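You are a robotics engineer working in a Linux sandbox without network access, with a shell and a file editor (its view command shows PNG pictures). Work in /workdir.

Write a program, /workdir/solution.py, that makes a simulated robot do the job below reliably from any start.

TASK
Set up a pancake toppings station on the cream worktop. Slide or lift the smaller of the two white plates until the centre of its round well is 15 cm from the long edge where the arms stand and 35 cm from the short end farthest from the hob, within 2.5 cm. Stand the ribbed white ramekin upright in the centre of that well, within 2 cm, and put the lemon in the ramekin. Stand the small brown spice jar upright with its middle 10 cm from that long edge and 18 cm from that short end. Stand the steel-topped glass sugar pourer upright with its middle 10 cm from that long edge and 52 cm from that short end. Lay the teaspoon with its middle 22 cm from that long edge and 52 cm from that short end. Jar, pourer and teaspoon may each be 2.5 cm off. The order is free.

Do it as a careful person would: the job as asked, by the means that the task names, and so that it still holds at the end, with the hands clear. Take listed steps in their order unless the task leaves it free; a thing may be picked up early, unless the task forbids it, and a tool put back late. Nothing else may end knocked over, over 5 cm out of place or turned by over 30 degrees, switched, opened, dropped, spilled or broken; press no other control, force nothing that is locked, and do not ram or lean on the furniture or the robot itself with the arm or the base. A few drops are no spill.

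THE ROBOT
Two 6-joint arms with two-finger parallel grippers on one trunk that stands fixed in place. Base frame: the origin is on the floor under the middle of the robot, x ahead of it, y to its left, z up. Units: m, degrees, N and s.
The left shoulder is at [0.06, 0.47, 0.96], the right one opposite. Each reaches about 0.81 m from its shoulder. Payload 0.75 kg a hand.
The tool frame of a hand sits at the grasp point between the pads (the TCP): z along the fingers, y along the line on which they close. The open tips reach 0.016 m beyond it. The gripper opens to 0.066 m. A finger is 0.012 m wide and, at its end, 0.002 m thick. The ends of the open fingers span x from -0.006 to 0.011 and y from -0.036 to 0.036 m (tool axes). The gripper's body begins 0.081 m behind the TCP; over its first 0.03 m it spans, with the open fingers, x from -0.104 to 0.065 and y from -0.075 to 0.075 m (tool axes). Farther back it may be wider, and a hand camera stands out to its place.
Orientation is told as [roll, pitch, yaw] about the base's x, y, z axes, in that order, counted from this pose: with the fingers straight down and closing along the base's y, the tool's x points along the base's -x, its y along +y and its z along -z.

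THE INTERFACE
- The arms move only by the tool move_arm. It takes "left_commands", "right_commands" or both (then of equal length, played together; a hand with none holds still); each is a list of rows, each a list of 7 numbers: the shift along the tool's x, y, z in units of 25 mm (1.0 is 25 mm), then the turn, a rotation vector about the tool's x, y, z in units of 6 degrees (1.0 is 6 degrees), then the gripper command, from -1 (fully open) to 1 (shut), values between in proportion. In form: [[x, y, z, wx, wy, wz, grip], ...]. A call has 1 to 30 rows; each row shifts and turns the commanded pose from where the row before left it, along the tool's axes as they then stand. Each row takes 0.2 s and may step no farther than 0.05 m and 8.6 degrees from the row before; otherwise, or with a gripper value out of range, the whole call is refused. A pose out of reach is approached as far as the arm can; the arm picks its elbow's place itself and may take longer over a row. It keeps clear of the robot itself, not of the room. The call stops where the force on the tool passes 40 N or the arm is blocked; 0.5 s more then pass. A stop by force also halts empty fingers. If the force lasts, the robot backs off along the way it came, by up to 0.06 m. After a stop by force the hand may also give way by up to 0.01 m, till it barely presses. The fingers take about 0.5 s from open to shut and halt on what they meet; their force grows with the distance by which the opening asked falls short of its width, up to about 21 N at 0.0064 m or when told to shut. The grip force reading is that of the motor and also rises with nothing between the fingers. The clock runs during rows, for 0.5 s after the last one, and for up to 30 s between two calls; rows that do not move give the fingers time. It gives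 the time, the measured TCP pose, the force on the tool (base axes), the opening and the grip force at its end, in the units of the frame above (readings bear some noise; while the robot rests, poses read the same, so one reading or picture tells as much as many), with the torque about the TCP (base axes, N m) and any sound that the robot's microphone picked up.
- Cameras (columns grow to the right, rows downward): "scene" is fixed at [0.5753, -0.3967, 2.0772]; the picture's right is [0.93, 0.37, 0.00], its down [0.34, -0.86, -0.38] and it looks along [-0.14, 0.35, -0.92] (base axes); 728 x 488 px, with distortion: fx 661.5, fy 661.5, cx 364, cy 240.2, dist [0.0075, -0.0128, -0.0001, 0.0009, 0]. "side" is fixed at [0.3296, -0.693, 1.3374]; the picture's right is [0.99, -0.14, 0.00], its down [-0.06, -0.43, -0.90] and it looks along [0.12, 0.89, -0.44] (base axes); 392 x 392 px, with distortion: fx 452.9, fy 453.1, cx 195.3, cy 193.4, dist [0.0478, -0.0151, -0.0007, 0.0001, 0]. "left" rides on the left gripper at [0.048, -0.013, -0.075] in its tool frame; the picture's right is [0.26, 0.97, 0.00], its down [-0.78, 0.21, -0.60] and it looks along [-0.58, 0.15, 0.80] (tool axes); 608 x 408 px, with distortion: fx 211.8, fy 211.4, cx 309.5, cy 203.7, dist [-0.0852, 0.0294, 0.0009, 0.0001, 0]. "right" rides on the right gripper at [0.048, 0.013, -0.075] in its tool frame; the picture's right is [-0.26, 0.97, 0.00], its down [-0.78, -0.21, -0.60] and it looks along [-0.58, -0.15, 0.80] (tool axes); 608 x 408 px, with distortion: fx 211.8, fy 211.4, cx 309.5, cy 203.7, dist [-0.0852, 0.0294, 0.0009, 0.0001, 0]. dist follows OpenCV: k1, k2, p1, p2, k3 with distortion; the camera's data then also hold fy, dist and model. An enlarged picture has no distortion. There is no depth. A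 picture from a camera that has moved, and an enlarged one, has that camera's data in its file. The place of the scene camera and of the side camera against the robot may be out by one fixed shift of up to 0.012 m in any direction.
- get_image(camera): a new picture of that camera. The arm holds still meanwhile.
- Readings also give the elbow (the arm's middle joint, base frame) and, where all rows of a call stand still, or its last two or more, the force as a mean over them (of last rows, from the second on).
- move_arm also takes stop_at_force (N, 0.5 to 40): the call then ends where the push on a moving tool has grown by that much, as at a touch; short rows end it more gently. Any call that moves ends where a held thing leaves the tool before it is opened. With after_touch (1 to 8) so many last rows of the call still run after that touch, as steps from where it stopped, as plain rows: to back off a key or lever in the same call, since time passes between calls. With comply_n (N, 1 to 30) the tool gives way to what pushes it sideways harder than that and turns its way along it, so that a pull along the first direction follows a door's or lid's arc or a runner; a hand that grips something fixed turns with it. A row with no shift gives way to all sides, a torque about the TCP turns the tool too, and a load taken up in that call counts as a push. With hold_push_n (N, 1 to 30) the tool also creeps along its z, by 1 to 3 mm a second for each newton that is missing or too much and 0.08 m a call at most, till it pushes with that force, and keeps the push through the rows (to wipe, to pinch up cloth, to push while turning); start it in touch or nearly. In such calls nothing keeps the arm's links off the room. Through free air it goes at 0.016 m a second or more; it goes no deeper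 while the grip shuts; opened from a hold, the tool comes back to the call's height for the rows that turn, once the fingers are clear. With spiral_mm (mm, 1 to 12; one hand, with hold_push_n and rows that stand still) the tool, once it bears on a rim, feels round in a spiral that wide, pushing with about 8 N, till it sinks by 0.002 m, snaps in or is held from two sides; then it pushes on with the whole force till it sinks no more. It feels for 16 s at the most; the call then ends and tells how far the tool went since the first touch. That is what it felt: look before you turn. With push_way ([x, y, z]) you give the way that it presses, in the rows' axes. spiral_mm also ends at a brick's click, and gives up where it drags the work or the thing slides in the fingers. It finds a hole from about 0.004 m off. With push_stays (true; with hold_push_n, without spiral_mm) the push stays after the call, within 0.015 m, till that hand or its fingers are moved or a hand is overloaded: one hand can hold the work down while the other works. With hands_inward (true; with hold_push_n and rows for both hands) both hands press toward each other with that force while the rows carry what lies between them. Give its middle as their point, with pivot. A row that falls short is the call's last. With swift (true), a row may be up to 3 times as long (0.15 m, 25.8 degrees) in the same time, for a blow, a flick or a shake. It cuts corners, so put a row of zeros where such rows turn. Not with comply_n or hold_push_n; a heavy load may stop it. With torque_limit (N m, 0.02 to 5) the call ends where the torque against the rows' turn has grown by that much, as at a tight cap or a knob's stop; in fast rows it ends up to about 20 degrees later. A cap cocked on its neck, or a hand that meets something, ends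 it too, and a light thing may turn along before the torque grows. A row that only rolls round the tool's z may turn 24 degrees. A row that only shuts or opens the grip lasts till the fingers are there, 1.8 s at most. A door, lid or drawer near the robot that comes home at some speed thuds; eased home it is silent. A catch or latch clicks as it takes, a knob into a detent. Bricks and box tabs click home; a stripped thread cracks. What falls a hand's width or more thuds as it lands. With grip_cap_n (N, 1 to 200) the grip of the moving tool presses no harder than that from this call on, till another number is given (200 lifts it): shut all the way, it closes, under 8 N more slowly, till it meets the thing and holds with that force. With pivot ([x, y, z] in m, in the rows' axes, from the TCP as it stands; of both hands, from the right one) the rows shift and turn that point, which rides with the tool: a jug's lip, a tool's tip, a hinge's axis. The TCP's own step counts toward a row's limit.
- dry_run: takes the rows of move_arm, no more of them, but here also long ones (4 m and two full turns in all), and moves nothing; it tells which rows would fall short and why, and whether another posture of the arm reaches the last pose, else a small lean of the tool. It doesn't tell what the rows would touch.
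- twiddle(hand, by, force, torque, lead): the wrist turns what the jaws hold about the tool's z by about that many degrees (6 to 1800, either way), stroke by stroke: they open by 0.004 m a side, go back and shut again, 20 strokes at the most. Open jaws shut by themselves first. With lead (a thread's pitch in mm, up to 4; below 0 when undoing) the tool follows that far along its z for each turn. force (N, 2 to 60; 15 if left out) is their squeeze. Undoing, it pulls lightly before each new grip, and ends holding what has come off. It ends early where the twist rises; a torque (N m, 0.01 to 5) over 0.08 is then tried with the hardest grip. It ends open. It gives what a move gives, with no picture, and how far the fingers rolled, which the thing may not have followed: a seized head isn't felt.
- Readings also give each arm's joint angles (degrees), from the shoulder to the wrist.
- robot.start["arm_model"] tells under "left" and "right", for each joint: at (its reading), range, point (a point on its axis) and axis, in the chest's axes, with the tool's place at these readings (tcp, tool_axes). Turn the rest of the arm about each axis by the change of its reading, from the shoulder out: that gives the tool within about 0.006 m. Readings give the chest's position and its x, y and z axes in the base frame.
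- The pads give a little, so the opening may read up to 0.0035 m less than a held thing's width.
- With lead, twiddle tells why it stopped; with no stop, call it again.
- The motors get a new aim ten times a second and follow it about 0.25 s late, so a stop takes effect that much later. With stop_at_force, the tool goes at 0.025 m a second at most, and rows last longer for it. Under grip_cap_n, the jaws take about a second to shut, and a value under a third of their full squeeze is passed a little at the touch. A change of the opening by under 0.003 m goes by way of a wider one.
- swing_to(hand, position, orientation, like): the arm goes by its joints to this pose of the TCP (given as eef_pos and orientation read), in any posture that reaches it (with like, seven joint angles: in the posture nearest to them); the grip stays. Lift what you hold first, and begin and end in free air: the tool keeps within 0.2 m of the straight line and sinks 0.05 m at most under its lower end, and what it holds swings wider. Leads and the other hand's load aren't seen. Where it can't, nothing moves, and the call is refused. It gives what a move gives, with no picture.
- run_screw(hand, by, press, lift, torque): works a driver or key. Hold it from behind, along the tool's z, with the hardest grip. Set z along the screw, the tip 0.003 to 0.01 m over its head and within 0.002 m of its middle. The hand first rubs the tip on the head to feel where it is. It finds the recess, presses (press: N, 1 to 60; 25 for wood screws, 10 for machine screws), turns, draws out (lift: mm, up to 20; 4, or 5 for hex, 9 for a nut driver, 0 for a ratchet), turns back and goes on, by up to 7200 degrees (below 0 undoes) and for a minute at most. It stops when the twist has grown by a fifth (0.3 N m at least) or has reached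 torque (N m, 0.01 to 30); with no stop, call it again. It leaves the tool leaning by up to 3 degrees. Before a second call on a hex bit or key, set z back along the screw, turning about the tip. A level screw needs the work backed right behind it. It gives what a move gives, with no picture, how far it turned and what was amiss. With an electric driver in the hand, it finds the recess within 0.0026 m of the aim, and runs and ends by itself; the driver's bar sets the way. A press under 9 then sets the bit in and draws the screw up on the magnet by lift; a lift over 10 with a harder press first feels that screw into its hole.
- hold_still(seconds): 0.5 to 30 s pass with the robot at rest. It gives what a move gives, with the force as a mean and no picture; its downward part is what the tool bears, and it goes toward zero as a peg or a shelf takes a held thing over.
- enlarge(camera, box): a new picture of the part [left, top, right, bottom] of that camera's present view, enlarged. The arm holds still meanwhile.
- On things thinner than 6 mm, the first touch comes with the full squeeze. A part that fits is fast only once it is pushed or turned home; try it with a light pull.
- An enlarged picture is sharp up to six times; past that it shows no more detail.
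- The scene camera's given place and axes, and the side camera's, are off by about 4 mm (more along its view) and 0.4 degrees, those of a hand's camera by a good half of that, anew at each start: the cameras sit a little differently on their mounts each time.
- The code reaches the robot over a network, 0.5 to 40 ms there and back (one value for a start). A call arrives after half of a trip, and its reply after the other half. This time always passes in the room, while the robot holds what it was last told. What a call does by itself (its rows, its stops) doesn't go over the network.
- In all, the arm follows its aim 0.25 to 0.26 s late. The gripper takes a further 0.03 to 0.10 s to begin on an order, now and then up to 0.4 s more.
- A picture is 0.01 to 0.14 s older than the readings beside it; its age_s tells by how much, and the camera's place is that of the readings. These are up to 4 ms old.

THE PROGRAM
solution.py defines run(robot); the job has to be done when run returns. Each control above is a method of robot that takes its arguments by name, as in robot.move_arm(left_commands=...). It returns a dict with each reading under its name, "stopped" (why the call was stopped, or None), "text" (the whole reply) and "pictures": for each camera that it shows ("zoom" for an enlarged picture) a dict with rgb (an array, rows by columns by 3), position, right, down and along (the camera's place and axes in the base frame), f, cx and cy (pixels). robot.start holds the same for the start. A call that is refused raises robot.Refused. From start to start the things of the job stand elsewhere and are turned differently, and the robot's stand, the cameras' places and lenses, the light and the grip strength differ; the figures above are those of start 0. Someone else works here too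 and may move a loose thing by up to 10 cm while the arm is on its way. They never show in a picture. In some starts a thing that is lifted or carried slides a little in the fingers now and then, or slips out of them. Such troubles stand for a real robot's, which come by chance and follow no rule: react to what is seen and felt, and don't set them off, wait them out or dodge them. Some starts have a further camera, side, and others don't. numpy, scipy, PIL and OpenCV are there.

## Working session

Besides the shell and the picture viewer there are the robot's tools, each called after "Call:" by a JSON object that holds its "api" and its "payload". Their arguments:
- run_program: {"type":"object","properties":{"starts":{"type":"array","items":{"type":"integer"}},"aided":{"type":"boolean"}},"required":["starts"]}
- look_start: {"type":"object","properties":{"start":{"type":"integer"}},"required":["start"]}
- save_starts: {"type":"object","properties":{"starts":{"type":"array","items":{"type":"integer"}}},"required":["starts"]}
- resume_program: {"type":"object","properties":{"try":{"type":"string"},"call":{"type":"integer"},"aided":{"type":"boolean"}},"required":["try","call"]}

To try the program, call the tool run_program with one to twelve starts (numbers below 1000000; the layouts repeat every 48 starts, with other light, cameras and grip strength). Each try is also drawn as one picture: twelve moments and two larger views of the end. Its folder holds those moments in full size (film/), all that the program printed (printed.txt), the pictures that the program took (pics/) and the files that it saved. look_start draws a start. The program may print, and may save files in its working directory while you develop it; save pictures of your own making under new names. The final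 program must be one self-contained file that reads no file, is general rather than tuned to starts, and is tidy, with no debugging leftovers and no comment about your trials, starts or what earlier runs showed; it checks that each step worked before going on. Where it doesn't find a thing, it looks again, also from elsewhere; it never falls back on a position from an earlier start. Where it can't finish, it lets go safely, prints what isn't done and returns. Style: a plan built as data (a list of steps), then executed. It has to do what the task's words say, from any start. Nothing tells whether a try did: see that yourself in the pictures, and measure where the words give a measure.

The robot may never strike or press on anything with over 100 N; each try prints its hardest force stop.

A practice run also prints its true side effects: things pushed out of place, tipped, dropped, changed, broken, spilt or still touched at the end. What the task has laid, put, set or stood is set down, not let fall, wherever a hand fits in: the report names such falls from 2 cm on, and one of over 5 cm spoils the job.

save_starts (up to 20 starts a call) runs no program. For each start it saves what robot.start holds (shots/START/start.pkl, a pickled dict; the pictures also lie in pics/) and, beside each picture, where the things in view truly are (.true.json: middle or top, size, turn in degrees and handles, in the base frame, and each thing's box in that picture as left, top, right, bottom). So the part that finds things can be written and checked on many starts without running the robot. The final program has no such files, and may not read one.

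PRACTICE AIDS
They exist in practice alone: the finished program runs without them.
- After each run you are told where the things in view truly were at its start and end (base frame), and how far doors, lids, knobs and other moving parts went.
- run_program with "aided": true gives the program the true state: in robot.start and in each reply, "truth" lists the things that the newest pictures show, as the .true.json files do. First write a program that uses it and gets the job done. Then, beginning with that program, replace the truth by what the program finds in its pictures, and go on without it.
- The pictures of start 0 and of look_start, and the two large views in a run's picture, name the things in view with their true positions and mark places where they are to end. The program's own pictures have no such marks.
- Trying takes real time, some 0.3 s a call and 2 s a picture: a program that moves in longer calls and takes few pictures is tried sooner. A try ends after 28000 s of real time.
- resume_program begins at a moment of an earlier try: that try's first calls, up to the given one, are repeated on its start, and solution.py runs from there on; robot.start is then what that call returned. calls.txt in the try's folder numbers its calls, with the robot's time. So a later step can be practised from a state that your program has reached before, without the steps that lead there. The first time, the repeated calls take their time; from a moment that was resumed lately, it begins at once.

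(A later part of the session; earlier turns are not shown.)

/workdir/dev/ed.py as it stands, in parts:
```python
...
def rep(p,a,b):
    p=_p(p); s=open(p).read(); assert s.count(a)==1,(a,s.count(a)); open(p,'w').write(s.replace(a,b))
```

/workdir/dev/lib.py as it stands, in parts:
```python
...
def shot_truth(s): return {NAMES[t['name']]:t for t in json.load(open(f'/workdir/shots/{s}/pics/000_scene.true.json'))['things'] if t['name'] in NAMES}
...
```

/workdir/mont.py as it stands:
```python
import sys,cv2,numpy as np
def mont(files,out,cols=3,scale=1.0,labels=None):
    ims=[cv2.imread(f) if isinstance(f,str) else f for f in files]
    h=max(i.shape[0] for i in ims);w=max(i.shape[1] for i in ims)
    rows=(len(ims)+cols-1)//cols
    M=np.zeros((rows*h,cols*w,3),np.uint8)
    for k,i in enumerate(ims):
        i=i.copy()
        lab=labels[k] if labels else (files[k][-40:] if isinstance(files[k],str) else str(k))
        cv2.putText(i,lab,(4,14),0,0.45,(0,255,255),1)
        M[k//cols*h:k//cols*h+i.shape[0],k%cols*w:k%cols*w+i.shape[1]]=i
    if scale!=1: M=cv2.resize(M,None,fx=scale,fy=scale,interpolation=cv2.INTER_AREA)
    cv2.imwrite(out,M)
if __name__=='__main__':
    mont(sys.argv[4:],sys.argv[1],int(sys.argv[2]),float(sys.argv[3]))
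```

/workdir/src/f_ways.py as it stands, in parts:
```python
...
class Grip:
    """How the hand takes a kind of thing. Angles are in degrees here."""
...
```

```bash
cd /workdir && cat src/f_ways.py src/g_job.py src/h_plan.py
```

```text
# ---------------------------------------------------------------- choosing a way

HOVER = 0.075   # the hand comes in along its fingers from this far off
CARRY_LIFT = 0.018


@dataclass(frozen=True)
class Grip:
    """How the hand takes a kind of thing. Angles are in degrees here."""
    points: tuple           # the places on it that the fingers may take, the best first
    opening: float          # on the way in and out
    held: tuple = (0, 0)    # least and greatest opening with the thing in the fingers
    depth: float = 0.0      # of the taken place beyond the TCP
    tilt: float = 60        # greatest tilt of the fingers about the closing line
    leans: tuple = (0,)     # slopes of the closing line
    skew: float = np.inf    # how far the closing line may be from square to a long thing
    touches: bool = False   # the fingertips go down until they touch


GRIPS = {
    "plate": Grip(((0.035, 0, 0.009), (0, 0, 0.009), (0.075, 0, 0.014)), 0.01, depth=0.016, tilt=45, touches=True),
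    "ramekin": Grip(((0, 0.042, 0.037),), 0.036, (0.001, 0.016), tilt=45),
    "jar": Grip(((0, 0, 0.062),), OPEN, (0.031, 0.048), tilt=70),
    "pourer": Grip(((0, 0, 0.112),), OPEN, (0.044, 0.064), tilt=70),
    "lemon": Grip(((0, 0, 0.0283),), OPEN, (0.044, 0.063), depth=0.006, leans=tuple(range(-40, 41, 10)), skew=22),
    "spoon": Grip(((-0.02, 0, 0.001), (-0.035, 0, 0.001), (0, 0, 0.001)), 0.034, (0.0006, 0.014),
                  depth=0.016, tilt=50, leans=(-10, 0, 10), skew=45, touches=True),
}


@dataclass
class Way:
    """How an arm brings a thing to a goal: its poses for taking the thing and for leaving it."""
    cost: float
    arm: Arm
    name: str
    goal: np.ndarray
    take: np.ndarray
    put: np.ndarray


def backed(poses, distance):
    return poses @ shift([0, 0, -distance])


def squeeze(gap, least, enough):
    """Cost of a narrow gap: 0 when it is enough, 1 at the least, infinite below that."""
    return np.where(gap < least, np.inf, ((enough - gap).clip(0) / (enough - least)) ** 2)


def pose_cost(arm, poses, grip, obstacles):
    """Cost of coming down to each of the poses: strain of the arm, and nearness to the worktop and other things."""
    cost = np.full(len(poses), np.inf)
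    usable = norm(arm.wrist(poses) - arm.error[6:]) < arm.lengths[:2].sum()
    cost[usable] = arm.strain(poses[usable])
    usable = np.isfinite(cost)
    poses = poses[usable]
    balls = hand_balls(grip.opening)
    height = apply(poses, balls[:, :3])[..., 2] - balls[:, 3] - TOP_Z
    gap = np.min([cylinder_distance(apply(backed(poses, back), balls[:, :3]), cylinders_of(obstacles)) - balls[:, 3]
                  for back in np.linspace(0, HOVER, 4)], axis=(0, 2))
    cost[usable] += 0.3 * arm.strain(arm.above(backed(poses, HOVER)))
    cost[usable] += 2 * squeeze(gap, 0.006, 0.03) + squeeze(height[:, 8:].min(1), 0.004, 0.02)
    if not grip.touches:
        cost[usable] += squeeze(height[:, :8].min(1), 0.001, 0.008)
    return cost


class Holds:
    """All the ways in which a hand may have a thing, as parallel arrays."""

    def __init__(self, thing):
        self.grip = grip = GRIPS[thing.name]
        spin, self.tilt, self.lean, point, flip = grid(np.arange(-180, 180, 10), np.arange(-30, grip.tilt + 1, 5),
                                                       grip.leans, range(len(grip.points)), (0, 1))
        self.contact = 2 * point + flip
        self.spins = turn(2, thing.yaw + spin * DEG)
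        place = shift(np.array(grip.points)[point])
        hand = (turn(2, flip * np.pi) @ turn(0, self.lean * DEG) @ turn(1, -self.tilt * DEG)
                @ DOWN @ shift([-0.003, 0, -grip.depth]))
        self.hands = place @ hand
        self.takes = thing.pose @ place @ turn(2, spin * DEG) @ hand
        if thing.name == "ramekin":
            self.takes = shift(thing.at) @ self.spins @ self.hands
        self.cost = (self.tilt / grip.tilt) ** 2 / 2 + (self.lean / max(*grip.leans, 1)) ** 2 / 2 + 0.2 * point
        self.skew_cost = 1.5 * squeeze(grip.skew - abs(spin), 0, grip.skew) if thing.kind.discs else 0


def slide_way(arm, thing, goal, others, reserved=()):
    """The cheapest way for the arm to press on the thing and draw it straight to the goal, or None."""
    move = goal - thing.at
    holds = Holds(replace(thing, yaw=np.arctan2(move[1], move[0])))
    puts = shift(move) @ holds.takes
    cost = (2 * holds.cost + pose_cost(arm, holds.takes, holds.grip, others)
            + pose_cost(arm, puts, holds.grip, [t for t in others if not thing.bears(t)]))
    k = cost.argmin()
    return Way(cost[k], arm, thing.name, goal, holds.takes[k], puts[k]) if np.isfinite(cost[k]) else None


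def carry_way(arm, thing, goal, others, reserved=()):
    """The cheapest way for the arm to carry the thing to the goal, clear of the reserved places, or None."""
    holds = Holds(thing)
    around = [t for t in others if not (t.bears(replace(thing, at=goal)) and goal[2] > t.at[2] + 0.005)]
    put_cost = holds.cost.copy()
    if len(around) == len(others):
        foot = np.array([(x, 0, 0, r) for x, r in thing.kind.footprint])
        gap = cylinder_distance(apply(shift(goal) @ holds.spins, foot[:, :3]), cylinders_of([*around, *reserved]))
        put_cost += 2 * squeeze((gap - foot[:, 3]).min(1), 0.008, 0.03)
    puts = shift(goal) @ holds.spins @ holds.hands
    j = np.flatnonzero(np.isfinite(put_cost))
    put_cost[j] += pose_cost(arm, puts[j], holds.grip, around)
    take_cost = holds.cost + holds.skew_cost
    i = np.flatnonzero(np.isfinite(take_cost))
    take_cost[i] += pose_cost(arm, holds.takes[i], holds.grip, [t for t in others if not t.bears(thing)])

    i = np.argsort(take_cost)[:300, None]
    j = np.flatnonzero(np.isfinite(put_cost))[None, :]
    tilt, lean = holds.tilt, holds.lean
    if thing.name == "lemon" and len(around) < len(others):
        # The lemon is longer than the ramekin is wide: it goes in one end first, between level, steep fingers.
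        change = ((abs(tilt[i] - tilt[j]) - 35) / 35) ** 2 + (lean[j] / 8) ** 2 + (tilt[j] / 35) ** 4
    else:
        change = np.where((tilt[i] == tilt[j]) & (lean[i] == lean[j]), 0, np.inf)
    swivel = abs(arm.inverse(holds.takes[i]) - arm.inverse(puts[j]))[..., [3, 5]].sum(-1) / (130 * DEG)
    cost = take_cost[i] + put_cost[j] + change + swivel ** 2 / 2
    cost[(holds.contact[i] != holds.contact[j]) | (swivel > 1)] = np.inf
    if not np.isfinite(cost).any():
        return None
    a, b = np.unravel_index(cost.argmin(), cost.shape)
    return Way(cost[a, b], arm, thing.name, goal, holds.takes[i[a, 0]], puts[j[0, b]])


def carry_route(arm, end, thing, others):
    """A path from the hand's pose to just over the end that keeps the thing low, going round others where it can."""
    start = arm.pose
    foot = np.array([(x, 0, 0, r) for x, r in thing.kind.footprint])
    hand = hand_balls(arm.width)
    centres = np.vstack([apply(np.linalg.inv(start) @ thing.pose, foot[:, :3]), hand[:, :3]])
    radii = np.r_[foot[:, 3], hand[:, 3]]
    hang = np.r_[0 * foot[:, 3], hand[:, 3]]
    twist = twist_between(start, end)
    phase = np.linspace(0, 1, 50)
    direct = np.array([nudge(start, twist * p) for p in phase])
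    direct[:, 2, 3] = min(start[2, 3], end[2, 3])
    sideways = unit(np.cross(UP, twist[:3]))

    def route(early, late):
        bend = 3 * phase * (1 - phase) * (early * (1 - phase) + late * phase)
        path = shift(bend[:, None] * sideways) @ direct
        along = np.r_[0, np.cumsum(norm(np.diff(path[:, :3, 3], axis=0)))]
        margin = np.minimum(0.022, 0.003 + 0.4 * np.minimum(along, along[-1] - along))
        points = apply(path, centres)
        lift = np.zeros(len(path))
        lift[[0, -1]] = np.array([start[2, 3], end[2, 3]]) - direct[0, 2, 3]
        for x, y, radius, top in cylinders_of(others):
            near = norm(points[..., :2] - [x, y]) < radii + radius + margin[:, None]
            lift = np.maximum(lift, (near * (top + hang - points[..., 2])).max(1))
        lift = (lift - 1.5 * abs(along[:, None] - along)).max(1)
        path = shift((lift + CARRY_LIFT)[:, None] * UP) @ path
        strain = np.minimum(arm.strain(path), 100).mean()
        return along[-1] * (1 + 60 * lift.mean()) + 5 * lift.max() + 0.3 * strain, path

    return min(map(route, *grid(*[np.arange(-0.24, 0.25, 0.06)] * 2)), key=lambda r: r[0])[1]


# ---------------------------------------------------------------- doing the job

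class Station:
    """The robot at the worktop, and what it knows of the things there."""

    def __init__(self, robot):
        self.robot = robot
        self.arms = [Arm(robot, "left"), Arm(robot, "right")]
        self.scene = None
        self.corner = None
        self.things = {}

    def others(self, name):
        return [t for t in self.things.values() if t.name != name]

    # -- seeing

    def survey(self):
        """With the hands out of the way, find the worktop and the things anew."""
        self.things = {}
        for arm in self.arms:
            arm.park()
        if self.corner is None:
            self.scene = View(self.robot.get_image(camera="scene")["pictures"]["scene"])
            self.corner = find_corner(self.scene)
        if self.corner is None:
            raise Setback("the worktop's corner is not to be seen")
        area = np.column_stack(grid((0, WORK_AREA[0]), (0, WORK_AREA[1]), (0, 0.1)))
        pixels = self.scene.project(apply(self.corner, area)).clip(0, self.scene.rgb.shape[1::-1])
        box = [int(v) for v in (*pixels.min(0), *pixels.max(0))]
        view = View(self.robot.enlarge(camera="scene", box=box)["pictures"]["zoom"]).seen_from(self.scene.pose)
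        view.balance(self.corner)
        self.seek(view)
        SNAP(view, list(self.things.values()))
        for arm in self.arms:
            if arm.looked_at is None or len(self.things) < len(KINDS):
                self.seek(self.overview(arm))
        CHECK(self, *self.things.values())

    def seek(self, view):
        for name in KINDS:
            if name not in self.things and (thing := find_thing(view, self.corner, name, self.others(name))):
                self.things[name] = thing

    def overview(self, arm):
        """Look over the worktop from the arm's side of it."""
        x, y, _ = apply(self.corner, np.array([[0.04, 0.35 + 0.2 * arm.sign, 0]]))[0]
        arm.travel(arm.facing(x, y, TOP_Z + 0.23, 10 * DEG))
        view = arm.look(self.corner, self.others(None), self.others(None))
        arm.park()
        return view

    def sight(self, arm, name):
        """Look at a thing with the hand camera and return where it is."""
        others = self.others(name)
        view = arm.look(self.corner, others, self.others(None))
        thing, score = view.fit_thing(self.things[name], (14, 5, 3), others, lift=0.003)
        LOG('  sight', name, 'moved', ((thing.at - self.things[name].at) * 1000).round(1), round((thing.yaw - self.things[name].yaw) / DEG), 'score', round(score, 2))
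        CHECK(self, thing)
        if score < CLEAR_SCORE:
            raise Setback(f"the {name} is not where it was")
        self.things[name] = thing
        return thing

    # -- handling

    def reach_for(self, way):
        """Bring the hand to the thing, looking at it on the way in. Returns the thing as last seen."""
        arm, grip, planned = way.arm, GRIPS[way.name], self.things[way.name]

        def aimed():
            return shift(self.sight(arm, way.name).at - planned.at) @ way.take

        arm.travel(backed(way.take, 0.03 + 0.15 * norm(way.take[:2, 2])))
        take = aimed()
        arm.travel(backed(take, HOVER))
        for back in (HOVER, 0.045):
            arm.go(backed(take, back))
            take = aimed()
        if grip.opening < OPEN:
            arm.grip(grip.opening)
        arm.go(backed(take, 0.025), 0.04, within=0.0025)
        if grip.touches:
            self.touch_down(arm, take)
        else:
            arm.go(take, 0.03, within=0.004)
        PEEK(arm)
        return self.things[way.name]

    def touch_down(self, arm, pose):
        """Lower the hand past the pose until it stays behind its aim, borne by what it has met."""
        arm.follow(straight(arm.pose, shift(0.004 * UP) @ pose), 0.03, free=False)
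        for depth in (0.003, 0.008, 0.013, 0.018):
            before = arm.pose[2, 3]
            aim = shift(-depth * UP) @ pose
            arm.follow(straight(arm.pose, aim), 0.02, free=False)
            if arm.pose[2, 3] - aim[2, 3] > 0.003:
                return

    def let_go(self, arm, opening):
        """Open the fingers, draw them back and rise."""
        arm.grip(opening)
        arm.follow(straight(arm.pose, backed(arm.pose, HOVER)), 0.04)
        PEEK(arm)
        arm.travel(arm.pose)
        arm.grip(OPEN)

    def slide(self, way):
        arm = way.arm
        thing = self.reach_for(way)
        pressed = shift(-0.012 * UP) @ arm.pose
        arm.follow(straight(arm.pose, pressed), 0.02, free=False)
        arm.follow(straight(pressed, shift((way.goal - thing.at) * [1, 1, 0]) @ pressed), 0.04, free=False)
        arm.go(shift(0.03 * UP) @ arm.pose, 0.04)
        self.let_go(arm, arm.opening)

    def carry(self, way):
        arm, grip, others = way.arm, GRIPS[way.name], self.others(way.name)
        thing = self.reach_for(way)
        arm.grip(0)
        if not grip.held[0] < arm.width < grip.held[1]:
            raise Setback(f"the fingers did not get the {way.name}")
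        hold = np.linalg.inv(arm.pose) @ thing.pose
        route = carry_route(arm, way.put, thing, others)
        LOG('  route lift', ((route[::5, 2, 3] - arm.pose[2, 3]) * 1000).round())
        arm.go(route[0], 0.04, within=0.005)
        PEEK(arm)
        pause = np.argmax(norm(route[:, :2, 3] - way.put[:2, 3]) < 0.06) + 1
        put, opening = way.put, grip.opening
        for stretch in (route[:pause], route[pause - 1:]):
            arm.follow(straight(arm.pose, *stretch), 0.07)
            arm.settle(stretch[-1], 0.006)
            view = arm.look(self.corner, others, others, [apply(hold, cloud) for cloud, _ in thing.kind.parts])
            PEEK(arm, False)
        if way.name == "lemon" and way.goal[2] > TOP_Z + 0.005:
            pose, score = view.fit_pose(thing, arm.pose @ hold, np.repeat([0.006, 0.1], 3), (16, 6, 3))
            middle = np.array(grip.points[:1])
            held_at = apply(np.linalg.inv(arm.pose) @ pose if score > CLEAR_SCORE else hold, middle)
            LOG('  lemon in hand', (apply(hold, middle) * 1e3).round(1), (held_at * 1e3).round(1), round(score, 2))
            put, opening = shift(way.goal + 0.03 * UP - apply(put, held_at)[0]) @ put, 0.062
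        arm.go(shift(0.014 * UP) @ put, 0.03, within=0.003)
        self.touch_down(arm, put)
        PEEK(arm)
        self.let_go(arm, opening)


# ---------------------------------------------------------------- the plan

@dataclass(frozen=True)
class Step:
    name: str
    place: object       # distances from the long edge and from the short end, or the dish that it goes in
    tolerance: float
    slides: bool = False

    def goal(self, station):
        if isinstance(self.place, str):
            dish = station.things[self.place]
            return dish.at + dish.kind.floor * UP
        return apply(station.corner, np.array([[*self.place, 0]]))[0]

    def miss(self, station):
        """How far the thing is from its goal; infinite if that cannot be seen."""
        if self.name not in station.things or (isinstance(self.place, str) and self.place not in station.things):
            return np.inf
        return norm((station.things[self.name].at - self.goal(station))[:2])

    def room(self, station):
        """The places on the worktop that must be free for it."""
        thing, goal = station.things[self.name], self.goal(station)
        if self.slides:
            return [replace(thing, at=at) for at in np.linspace(thing.at, goal, 5)[1:]]
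        return [] if isinstance(self.place, str) else [replace(thing, at=goal)]

    def way(self, station, thing, goal, others, reserved=()):
        find = slide_way if self.slides else carry_way
        return cheapest(find(arm, thing, goal, others, reserved) for arm in station.arms)


PLAN = [
    Step("plate", (0.15, 0.35), 0.025, slides=True),
    Step("ramekin", "plate", 0.02),
    Step("jar", (0.10, 0.18), 0.025),
    Step("lemon", "ramekin", 0.025),
    Step("spoon", (0.22, 0.52), 0.025),
    Step("pourer", (0.10, 0.52), 0.025),
]
EASY_COST = 3.0
TRIES_PER_THING = 7


def cheapest(ways):
    return min(filter(None, ways), key=lambda way: way.cost, default=None)


def crowds(thing, places):
    foot = thing.cylinders()
    centres = np.column_stack([foot[:, :2], np.full(len(foot), TOP_Z)])
    return (cylinder_distance(centres, cylinders_of(places)) - foot[:, 2]).min() < 0.008


def detour(station, step, reserved):
    """A way to a free spot off the reserved places, priced together with the way on from there."""
    thing, others, goal = station.things[step.name], station.others(step.name), step.goal(station)
    spots = apply(station.corner, np.column_stack(grid(np.arange(0.07, 0.4, 0.04), np.arange(0.07, 0.68, 0.04), 0)))
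    width = max(radius for _, radius in thing.kind.footprint)
    spots = spots[cylinder_distance(spots, cylinders_of(others + reserved)) > width + 0.015]
    spots = spots[np.argsort(norm(spots - thing.at) + 0.5 * norm(spots - goal))[:60:2]]
    later = [t for t in others if not crowds(t, step.room(station))]
    ways = []
    for spot in spots:
        if way := step.way(station, thing, spot, others, reserved):
            lies = way.put @ np.linalg.inv(way.take) @ thing.pose
            onward = step.way(station, Thing(step.name, spot, np.arctan2(lies[1, 0], lies[0, 0])), goal, later)
            ways.append(replace(way, cost=way.cost + 1 + 3 * norm(spot - thing.at) + (onward.cost if onward else 20)))
    return cheapest(ways)


def next_way(station, pending):
    """The first pending step that is easily done now; failing that, the cheapest move that helps."""
    ways, reserved, stuck = [], [], []
    for step in pending:
        thing, others = station.things[step.name], station.others(step.name)
        waits = step.place in [s.name for s in pending]
        in_the_way = [t for t in others if crowds(t, step.room(station)) and not thing.bears(t)]
        if not waits and not (step.slides and in_the_way):
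            ways.append(step.way(station, thing, step.goal(station), others, reserved))
            if ways[-1] and ways[-1].cost < EASY_COST:
                return ways[-1]
        if not step.slides and (crowds(thing, reserved) or not (waits or in_the_way)):
            stuck.append((step, reserved))
        reserved = reserved + step.room(station)
    return cheapest(ways + [detour(station, step, places) for step, places in stuck])


def run(robot):
    station = Station(robot)
    tries = {step.name: 0 for step in PLAN}
    for _ in range(30):
        way = None
        try:
            station.survey()
            pending = [step for step in PLAN if tries[step.name] < TRIES_PER_THING
                       and 0.65 * step.tolerance < step.miss(station) < np.inf]
            way = next_way(station, pending)
            if way is None:
                break
            LOG('STEP', way.name, WAY(station, way))
            tries[way.name] += 1
            (station.slide if way.name == "plate" else station.carry)(way)
        except Setback as trouble:
            LOG('SETBACK', trouble)
            if way:
                station.let_go(way.arm, OPEN if way.arm.opening == OPEN else GRIPS[way.name].opening)
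    for step in PLAN:
        if step.miss(station) > step.tolerance:
            print(f"Not done: the {step.name} is not at its place.")
```

```bash
cd /workdir && cat build.py dev/devtail.py dev/p1.py dev/lib.py dev/ed.py dev/show.py lg; ls runs shots | head -80
```

```text
import sys,glob,re
s=''.join(open(f).read() for f in sorted(glob.glob('/workdir/src/*.py')))
if 'final' in sys.argv: s=''.join(l for l in s.splitlines(True) if not re.match(r'\s*(LOG|SNAP|CHECK|PEEK)\(',l))
else: s+=''.join(open(f).read() for f in sys.argv[1:])+open('/workdir/dev/devtail.py').read()
compile(s,'s','exec'); open('/workdir/solution.py','w').write(s); print(len(s.splitlines()),'lines')


# ================= development only
import pickle, traceback, time
np.set_printoptions(suppress=True, linewidth=250)
_N={'side plate':'plate','ramekin':'ramekin','spice jar':'jar','sugar pourer':'pourer','lemon':'lemon','teaspoon':'spoon'}
class _D: f=None; truth={}; n=0; t=0; c0=None; fmax=0; snaps=[]
def LOG(*a):
    _D.f.write(f'{_D.n:3d} {_D.t:5.0f} '+' '.join(map(str,a))+'\n'); _D.f.flush()
def SNAP(view,things):
    _D.snaps.append(dict(n=_D.n,pose=view.pose,things=[(t.name,t.at,t.yaw) for t in things],truth=dict(_D.truth),usable=np.packbits(view.usable>0)))
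def WAY(st,w):
    def d(P): return f'tilt {np.arccos(-P[2,2])/DEG:.0f} lean {np.arcsin(P[2,1])/DEG:.0f} q{(w.arm.joints_for(P)/DEG).round().astype(int)}'
    t=st.things[w.name]; L=np.linalg.inv(t.pose)@w.take
    return f'{w.arm.side} cost {w.cost:.1f} to {apply(np.linalg.inv(st.corner),w.goal[None])[0,:2].round(2)} skew {np.arctan(L[0,1]/L[1,1])/DEG:.0f} x {(L[0,3]+.016*L[0,2])*1e3:.0f} | {d(w.take)} | {d(w.put)}'
def PEEK(arm,pic=True):
    if _D.c0 is None: return
    if pic: arm.robot.get_image(camera=arm.side)
    near=min(_D.truth,key=lambda k:norm(np.array(_D.truth[k]['centre'])-arm.pose[:3,3])); T=_D.truth[near]
    LOG('  peek',near,T['centre'],'tilt',T.get('tilt'),'yaw',T.get('yaw'),T.get('foot_top_z'),'hand',(arm.pose[:3,3]+_D.off).round(3),'w',arm.width)
def CHECK(st,*things):
    _D.corner=st.corner
    o=[]
    for t in things:
        loc=apply(np.linalg.inv(st.corner),t.at[None])[0]; s=f'{t.name} {(loc*1000).round().astype(int)}'
        if _D.c0 is not None and t.name in _D.truth:
            _D.off=np.r_[_D.c0+[.2,.3]-apply(st.corner,np.array([[.2,.3,0]]))[0,:2],0]
            T=_D.truth[t.name]; s+=f' e{((loc[:2]-(T["centre"][:2]-_D.c0))*1000).round().astype(int)}'
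            if t.kind.discs: s+=f' y{wrap(2*(t.yaw-T["yaw"]*DEG))/2/DEG:.0f}'
        o.append(s)
    LOG('  CHECK' if len(things)==1 else 'SURVEY',*o)
class _Spy:
    def __init__(s,r):
        s._r=r; s.start=r.start; s.Refused=r.Refused; s._see(r.start)
        if 'plate' in _D.truth: _D.c0=np.array(_D.truth['plate']['centre'][:2])-[.11,.45]
    def _see(s,r):
        _D.t=r.get("t",_D.t); _D.last=r
        for t in r.get('truth') or []:
            if t['name'] in _N: _D.truth[_N[t['name']]]=t
        for h in('left','right'):
            f=norm(np.array(r.get(h+'_contact_force',[0.])))
            if f>33: LOG('  force',h,round(f))
        if r.get('stopped'): LOG('STOPPED',r['stopped'])
        for l in r.get('text','').split('\n'):
            if 'sound' in l or 'heard' in l: LOG('SOUND',l)
    def __getattr__(s,k):
        def call(**kw):
            r=getattr(s._r,k)(**kw); _D.n+=1; s._see(r); return r
        return call
_run=run
def run(robot):
    _D.f=open('log.txt','w')
    try: _run(_Spy(robot))
    except Exception: LOG('CRASH',traceback.format_exc()); print(traceback.format_exc())
    pickle.dump(dict(snaps=_D.snaps,corner=getattr(_D,'corner',None),c0=_D.c0),open('snaps.pkl','wb'))
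from lib import *
s_=open('dev/devtail.py').read(); exec(s_[s_.index('def WAY'):s_.index('def PEEK')])
class R: pass
for s in map(int,sys.argv[2:]) if sys.argv[2:] else range(36):
    r=R(); r.start=pickle.load(open(f'shots/{s}/start.pkl','rb')); st=Station(r); T=shot_truth(s)
    st.corner=shift([*(np.array(T['plate']['centre'][:2])-[.11,.45]),.85])
    st.things={n:Thing(n,np.r_[t['centre'][:2],.85],t['yaw']*DEG*bool(KINDS[n].discs)) for n,t in T.items()}; out=''; t0=time.time(); LOGS.clear()
    for k in range(12):
        pending=[p for p in PLAN if p.miss(st)>0.01]; w=next_way(st,pending)
        if not w: break
        step=[p for p in PLAN if p.name==w.name][0]; t=st.things[w.name]
        out+=f' {w.name[:3]}{"*" if norm(w.goal-step.goal(st))>.001 else ""} {w.arm.side[0]}{w.cost:.1f}'
        if sys.argv[1]=='v' or sys.argv[1]==w.name: LOG('   ',w.name,WAY(st,w))
        d=(w.put@np.linalg.inv(w.take)@t.pose)[:3,0]; d=d-(d@w.put[:3,1])*w.put[:3,1]
        t.at=w.goal; t.yaw=np.arctan2(d[1],d[0])*bool(t.kind.discs)
    print(s,out,[p.name for p in pending] or '',round(time.time()-t0,1))
    if LOGS: print('\n'.join(LOGS))
import sys,glob,pickle,json,os,time
sys.path+=['/workdir','/workdir/dev']
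from mont import mont
LOGS=[]
def LOG(*a): LOGS.append(' '.join(map(str,a)))
def SNAP(*a,**k): pass
CHECK=PEEK=SNAP
for f in sorted(glob.glob('/workdir/src/*.py')): exec(compile(open(f).read(),f,'exec'))
np.set_printoptions(suppress=True,linewidth=220)
NAMES={'side plate':'plate','ramekin':'ramekin','spice jar':'jar','sugar pourer':'pourer','lemon':'lemon','teaspoon':'spoon'}
def shot_truth(s): return {NAMES[t['name']]:t for t in json.load(open(f'/workdir/shots/{s}/pics/000_scene.true.json'))['things'] if t['name'] in NAMES}
def loadpic(path):
    P=json.load(open(path.replace('.png','.json'))); P['rgb']=cv2.imread(path)[...,::-1].copy(); return P
def draw(view,things,corner=None):
    im=view.rgb[...,::-1].astype(np.uint8).copy()
    for t in things:
        for cloud,_ in t.kind.parts:
            for u in view.project(outline(apply(t.pose,cloud),view.eye)[0]):
                if abs(u).max()<3000: cv2.circle(im,tuple(np.rint(u).astype(int)),0,(0,0,255),-1)
    return im
def run_pics(run):
    ns=[int(l.split()[0]) for l in open(run+'/calls.txt') if 'get_image' in l or 'enlarge' in l]
    fs=sorted((f for f in glob.glob(run+'/pics/*.png') if '/000_' not in f),key=lambda f:int(os.path.basename(f).split('_')[0]))
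    return dict(zip(ns,fs))
import glob
def _p(p): return glob.glob(f'/workdir/src/{p}_*.py')[0] if len(p)==1 else p
def sub(p,a,b,new):
    p=_p(p); s=open(p).read(); i=s.index(a); j=s.index(b,i) if b else len(s); open(p,'w').write(s[:i]+new+s[j:])
def rep(p,a,b):
    p=_p(p); s=open(p).read(); assert s.count(a)==1,(a,s.count(a)); open(p,'w').write(s.replace(a,b))
from lib import *
# show.py RUN scale cols n n n ... : pictures with the fitted outlines
if os.path.exists('v/a.png'): os.remove('v/a.png')
run=glob.glob(f'runs/{sys.argv[1]}')[0]; S={s['n']:s for s in pickle.load(open(run+'/snaps.pkl','rb'))['snaps']}; ims=[]
for n in map(int,sys.argv[4:]):
    v=View(loadpic(run_pics(run)[n])); th=[]
    if n in S: v.pose=S[n]['pose']; th=[Thing(*t) for t in S[n]['things']]
    ims.append(draw(v,th))
mont(ims,'v/a.png',int(sys.argv[3]),float(sys.argv[2]),sys.argv[4:])
#!/bin/bash
# lg RUN PATTERN [from to]
for d in runs/$1; do echo "== $d"; awk -v a=${3:-0} -v b=${4:-9999} '($1+0>=a && $1+0<=b) || $1+0==0' $d/log.txt | grep -E "$2" | sed -E 's/^ *([0-9]+) +[0-9]+ /\1 /; s/  */ /g; s/\. / /g; s/\[ /[/g; s/\.? ?\]/]/g; s/stopped in //; s/\(the readings.*//; s/; the commanded pose.*//' | cut -c1-${W:-200}; done
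runs:
003_start0
004_start0
004_start1
004_start5
004_start8
005_start0
006_start0
006_start1
006_start2
006_start3
007_start0
007_start5
008_start27
008_start6

shots:
0
1
10
11
12
13
14
15
16
17
18
19
2
20
21
22
23
24
25
26
27
28
29
3
30
31
32
33
34
35
4
5
6
7
8
9
```

```bash
cd /workdir && cat dev/e3.py; ls runs/*007* | head -40
```

```text
def run(robot):
    st=Station(robot); st.survey(); arm=st.arms[0]
    for x,cap,w in [(0.046,200,0),(0.046,7,0),(-0.05,4,0),(-0.05,200,0.0065),(-0.035,4,0),(-0.02,4,0),(-0.02,200,0.004),(0.005,4,0),(-0.05,8,0),(-0.05,200,0),(0.012,200,0)]:
        robot.get_image(camera='left'); T=_D.truth['spoon']
        th=st.things['spoon']=Thing('spoon',np.r_[T['centre'][:2],.85]-_D.off,T['yaw']*DEG)
        GRIPS['spoon']=replace(GRIPS['spoon'],points=((x,0,.001),),opening=0.05,skew=60)
        goal=apply(st.corner,np.array([[0.24,0.6,0]]))[0]
        way=carry_way(arm,th,goal,st.others('spoon'))
        if not way: LOG('RES',x,'no way'); continue
        try:
            arm.travel(backed(way.take,HOVER)); arm.go(backed(way.take,0.05)); arm.look(st.corner,st.others(None),st.others(None))
            arm.grip(0.05 if x>0.03 else 0.034); arm.go(backed(way.take,0.025),0.04,within=0.0025); st.touch_down(arm,way.take)
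            arm.grip(w,grip_cap_n=cap); w0=arm.width; arm.grip(w); w1=arm.width
            arm.go(shift(0.02*UP)@arm.pose,0.04,within=0.005); robot.get_image(camera='left'); T1=_D.truth['spoon']
            arm.go(shift(0.02*UP)@way.put,0.06); robot.get_image(camera='left'); T2=_D.truth['spoon']; w2=arm.width
            st.touch_down(arm,way.put); arm.grip(0.05,grip_cap_n=200); st.let_go(arm,0.05)
            LOG('RES',x,cap,w,'tilt0',T['tilt'],'w',w0,w1,w2,'tilt',T1['tilt'],T2['tilt'],'z',T1['centre'][2],T2['centre'][2],'dyaw',T1['yaw']-T['yaw'],WAY(st,way)[30:66])
        except Setback as e:
            LOG('RES',x,cap,w,e); st.let_go(arm,0.05)
runs/007_start0:
calls.txt
film
film.png
log.txt
pics
printed.txt
snaps.pkl
solution.py

runs/007_start5:
calls.txt
film
film.png
log.txt
pics
printed.txt
snaps.pkl
solution.py
```

View /workdir/runs/007_start5/film.png

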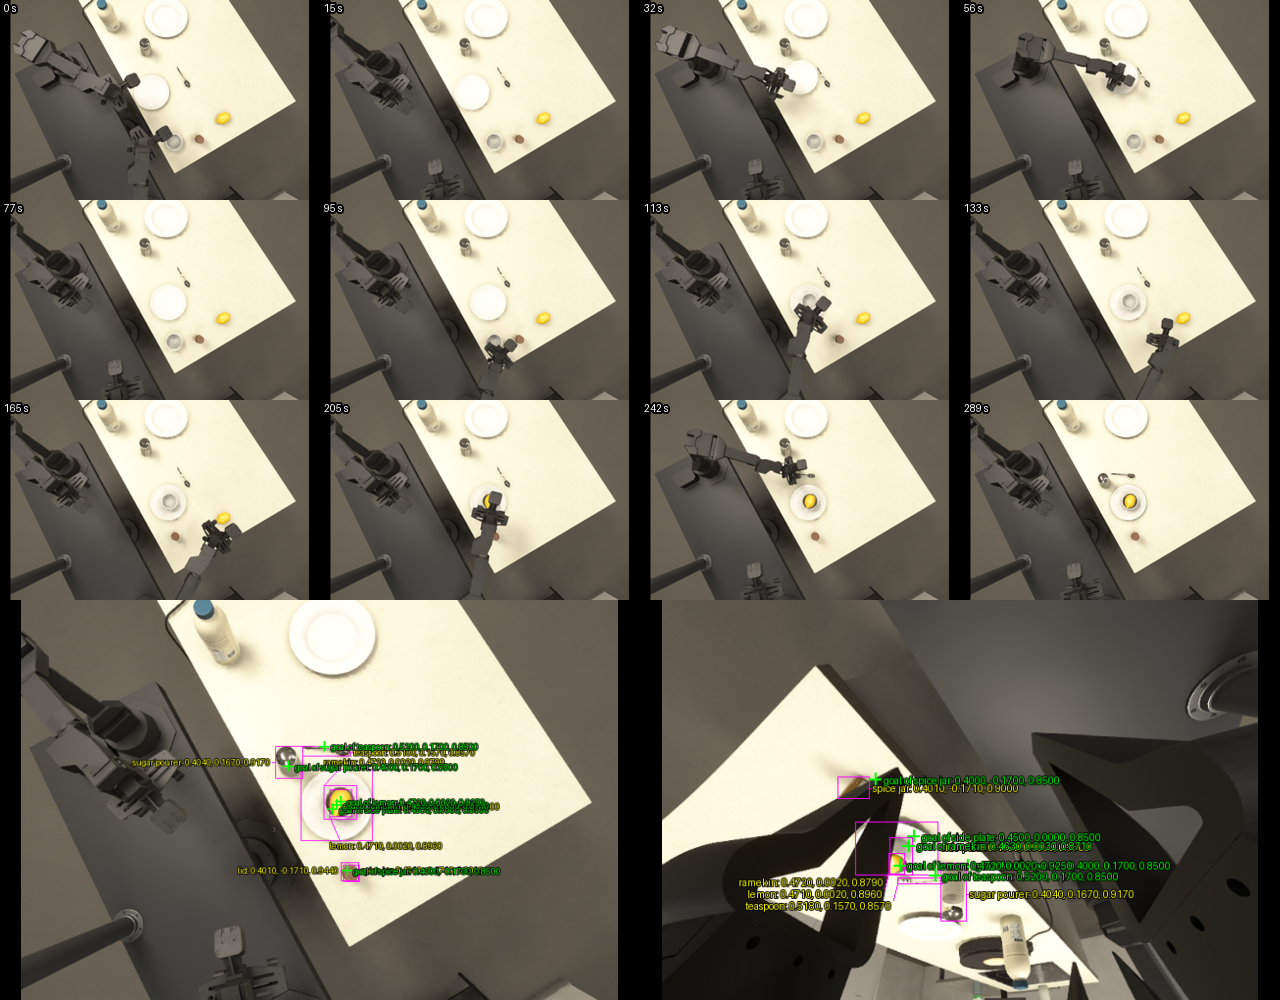

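```bash
cd /workdir && python3 - <<'E'
import sys; sys.path.append('dev')
from ed import *
rep('f','''Grip(((-0.02, 0, 0.001), (-0.035, 0, 0.001), (0, 0, 0.001)), 0.034,''','''Grip(((-0.05, 0, 0.001), (-0.035, 0, 0.001), (-0.02, 0, 0.001)), 0.034,''')
E
python3 - <<'E'
import sys; sys.path.append('/workdir/dev')
from lib import *
for s in range(36):
    T=shot_truth(s); c=np.array(T['plate']['centre'][:2])-[.11,.45]
    print(s,c.round(2),' '.join(f"{n[:3]} {((np.array(T[n]['centre'][:2])-c)*1000).round().astype(int)}"+(f" y{T[n]['yaw']:.0f}" if n in('lemon','spoon') else '') for n in ['ramekin','jar','pourer','lemon','spoon'] if n in T))
E
timeout 500 python3 dev/p1.py -
```

```text
0 [ 0.3 -0.3] ram [161 153] jar [260  49] pou [268 606] lem [349 215] y-161 spo [309 385] y-90
1 [ 0.3  -0.35] ram [56 91] jar [220 163] pou [362 489] lem [226  66] y46 spo [256 437] y-90
2 [ 0.3  -0.35] ram [149  73] jar [268  83] pou [164 610] lem [370 255] y-97 spo [241 339] y-90
3 [ 0.3  -0.45] ram [ 70 106] jar [319 184] pou [165 605] lem [361  80] y41 spo [301 395] y-90
4 [ 0.3 -0.4] ram [175  90] jar [271 167] pou [290 576] lem [357 218] y-61 spo [288 366] y-90
5 [ 0.3  -0.35] ram [ 82 153] jar [201 106] pou [202 677] lem [378 128] y3 spo [311 439] y-90
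6 [ 0.3 -0.4] ram [ 54 161] jar [85 70] pou [364 601] lem [359 154] y44 spo [290 528] y-90
7 [ 0.35 -0.35] ram [46 58] jar [337 167] pou [144 630] lem [298  71] y29 spo [260 453] y-90
8 [ 0.3 -0.3] ram [ 58 115] jar [195 134] pou [188 605] lem [322  77] y-42 spo [322 438] y-90
9 [ 0.3  -0.35] ram [ 54 111] jar [215 109] pou [202 658] lem [311 214] y-128 spo [317 546] y-90
10 [ 0.35 -0.35] ram [ 65 119] jar [227  71] pou [172 657] lem [320  64] y128 spo [269 314] y-90
11 [ 0.3  -0.35] ram [87 53] jar [248  67] pou [176 650] lem [364 226] y81 spo [303 432] y-90
12 [ 0.3 -0.4] ram [191 175] jar [90 91] pou [200 688] lem [390 150] y-163 spo [301 331] y-90
13 [ 0.3 -0.3] ram [ 97 163] jar [217  50] pou [187 626] lem [375  94] y167 spo [302 426] y-90
14 [ 0.3 -0.3] ram [199 172] jar [232  44] pou [319 529] lem [398 205] y166 spo [239 421] y-90
15 [ 0.35 -0.45] ram [ 72 152] jar [140  41] pou [330 560] lem [286 104] y-97 spo [266 301] y-90
16 [ 0.3  -0.45] ram [49 48] jar [218 142] pou [364 551] lem [401 161] y10 spo [248 313] y-90
17 [ 0.3 -0.4] ram [45 94] jar [193 146] pou [201 637] lem [288 190] y-156 spo [287 534] y-90
18 [ 0.3 -0.3] ram [137 177] jar [146  71] pou [371 529] lem [348  55] y-134 spo [317 401] y-90
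19 [ 0.3 -0.4] ram [ 66 102] jar [164  72] pou [214 663] lem [372 124] y-113 spo [261 456] y-90
20 [ 0.3  -0.45] ram [124 109] jar [201 208] pou [211 690] lem [246  36] y-2 spo [289 432] y-90
21 [ 0.35 -0.45] ram [88 74] jar [205 118] pou [211 656] lem [372  87] y-147 spo [265 392] y-90
22 [ 0.3 -0.4] ram [49 56] jar [307 172] pou [296 606] lem [357  75] y-15 spo [239 434] y-90
23 [ 0.3 -0.4] ram [ 92 102] jar [222  74] pou [198 646] lem [320 145] y-159 spo [239 335] y-90
24 [ 0.3  -0.35] ram [42 74] jar [186  54] pou [140 622] lem [418 184] y178 spo [251 407] y-90
25 [ 0.3  -0.35] ram [130 167] jar [300 116] pou [318 491] lem [384 229] y7 spo [301 335] y-90
26 [ 0.35 -0.4 ] ram [ 52 143] jar [237  59] pou [303 607] lem [314 231] y-52 spo [242 407] y-90
27 [ 0.3 -0.3] ram [79 78] jar [190  85] pou [361 553] lem [296 135] y-142 spo [323 420] y-90
28 [ 0.3 -0.4] ram [ 85 139] jar [288  77] pou [277 608] lem [348 196] y27 spo [301 343] y-90
29 [ 0.3 -0.4] ram [53 55] jar [272 181] pou [358 533] lem [306  93] y-158 spo [291 401] y-90
30 [ 0.3  -0.35] ram [50 57] jar [206 157] pou [389 555] lem [399 197] y30 spo [313 320] y-90
31 [ 0.3 -0.4] ram [108  47] jar [202 205] pou [345 544] lem [396 139] y-15 spo [240 436] y-90
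32 [ 0.3  -0.45] ram [ 82 132] jar [198  61] pou [111 612] lem [332  78] y-42 spo [326 451] y-90
33 [ 0.3 -0.4] ram [100 166] jar [158  61] pou [381 607] lem [209 149] y-155 spo [325 476] y-90
34 [ 0.3  -0.35] ram [35 83] jar [306 149] pou [391 584] lem [306 276] y100 spo [242 371] y-90
35 [ 0.3 -0.4] ram [38 94] jar [138  81] pou [315 570] lem [365 283] y-144 spo [247 352] y-90
0  pla l0.2 ram r0.5 jar r0.0 lem r1.5 spo l1.7 pou l0.0  1.0
1  jar r0.0 spo* l2.9 pla l0.4 ram r0.2 lem r0.3 spo l0.0 pou l1.0  10.9
2  jar r0.0 spo* l5.2 pla l0.4 ram r0.2 lem r1.7 spo l1.6 pou l0.0  9.1
3  pla r0.1 ram r0.0 jar r0.1 lem r0.2 pou l0.0 spo l3.1  7.8
4  pla r0.2 ram r0.0 jar r0.0 lem r1.6 pou l0.1 spo l2.7  1.0
5  pla l0.4 ram r0.2 jar r0.0 lem r0.7 spo l1.4 pou l0.2  1.0
6  pla r0.2 ram r0.0 jar r0.0 lem r0.4 spo l2.8 pou l0.5  0.9
7  jar r1.4 spo* l4.2 pla l0.7 ram r0.4 lem r1.3 spo l2.0 pou l0.2  6.0
8  pla l0.2 ram r0.5 jar r0.0 lem r1.1 pou l0.0 spo l1.0  1.2
9  pla l0.4 ram r0.2 jar r0.0 lem r0.7 spo l2.3 pou l0.2  1.0
10  pla r0.7 ram r0.4 jar r0.0 lem r1.4 pou l0.0 ['spoon'] 3.6
11  pla l0.4 ram r0.2 jar r0.0 lem r1.4 spo l2.0 pou l0.8  0.9
12  pla r0.2 ram r0.0 jar r0.0 lem r0.3 pou l0.0 spo l7.2  8.6
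13  pla l0.2 ram r0.5 jar r0.0 lem r1.7 spo l2.1 pou l0.6  1.0
14  jar r0.0 ['plate', 'ramekin', 'lemon', 'spoon', 'pourer'] 5.0
15  pla r0.2 ram r0.0 jar r0.0 lem r0.4 pou l1.6 ['spoon'] 3.3
16  jar r0.0 spo* r4.5 pla r0.1 ram r0.0 lem r0.3 pou l1.3 spo* r21.7 spo* r21.0 spo* r21.0 spo* r21.0 spo* r21.0 spo* r21.0 ['spoon'] 52.9
17  pla r0.2 ram r0.0 jar r0.0 lem r0.4 pou l0.0 spo l0.5  1.1
18  pla l0.2 ram r0.6 jar r0.0 lem r1.4 pou l0.5 spo l1.1  1.1
19  jar r0.5 spo* l3.6 pla r0.2 ram r0.0 lem r0.6 spo l0.1 pou l0.8  7.1
20  pla r0.1 ram r0.0 jar r0.0 lem r0.2 spo l2.3 pou l0.0  1.0
21  jar r0.0 spo* r8.5 pla r0.2 ram r0.0 lem r0.4 pou l0.1 spo* r21.7 spo* r21.4 spo* r21.2 spo* r21.2 spo* r21.2 spo* r21.2 ['spoon'] 35.5
22  jar r0.1 spo* l8.1 pla r0.2 ram r0.0 lem r0.4 spo l0.2 pou l0.3  6.0
23  jar r1.4 spo* r6.4 pla r0.2 ram r0.0 lem r0.4 pou l0.0 spo* r21.0 spo* r21.0 spo* r21.0 spo* r21.0 spo* r21.0 spo* r21.0 ['spoon'] 53.2
24  jar r0.0 spo* l4.9 pla l0.4 ram r0.2 lem r1.1 spo l1.2 pou l0.0  9.3
25  pla l0.4 ram r0.2 jar r0.1 lem r0.9 pou l0.3 spo l3.5  9.4
26  ['plate', 'ramekin', 'jar', 'lemon', 'spoon', 'pourer'] 3.2
27  pla l0.2 ram r0.5 jar r0.0 lem r1.3 pou l0.3 spo l1.1  1.1
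28  pla r0.2 ram r0.0 jar r0.0 lem r0.3 pou l0.1 spo l5.1  8.5
29  pla r0.2 ram r0.0 jar r0.1 lem r0.4 pou l0.9 spo l1.4  1.1
30  pla l0.4 ram r0.2 jar r0.0 lem r0.8 pou l0.9 spo l4.2  10.2
31  jar r0.0 spo* l6.2 pla r0.2 ram r0.0 lem r0.4 spo l0.5 pou l0.6  7.6
32  pla r0.1 ram r0.0 jar r0.0 lem r0.3 pou l0.0 spo l2.2  1.0
33  pla r0.2 ram r0.0 jar r0.0 lem r0.2 pou l0.7 spo l1.2  1.0
34  jar r0.1 spo* l4.9 pla l0.4 ram r0.2 lem r1.6 spo l0.0 pou l0.7  10.2
35  jar r0.0 spo l5.0 pla r0.2 ram r0.0 lem r0.5 pou l0.2  8.1
```

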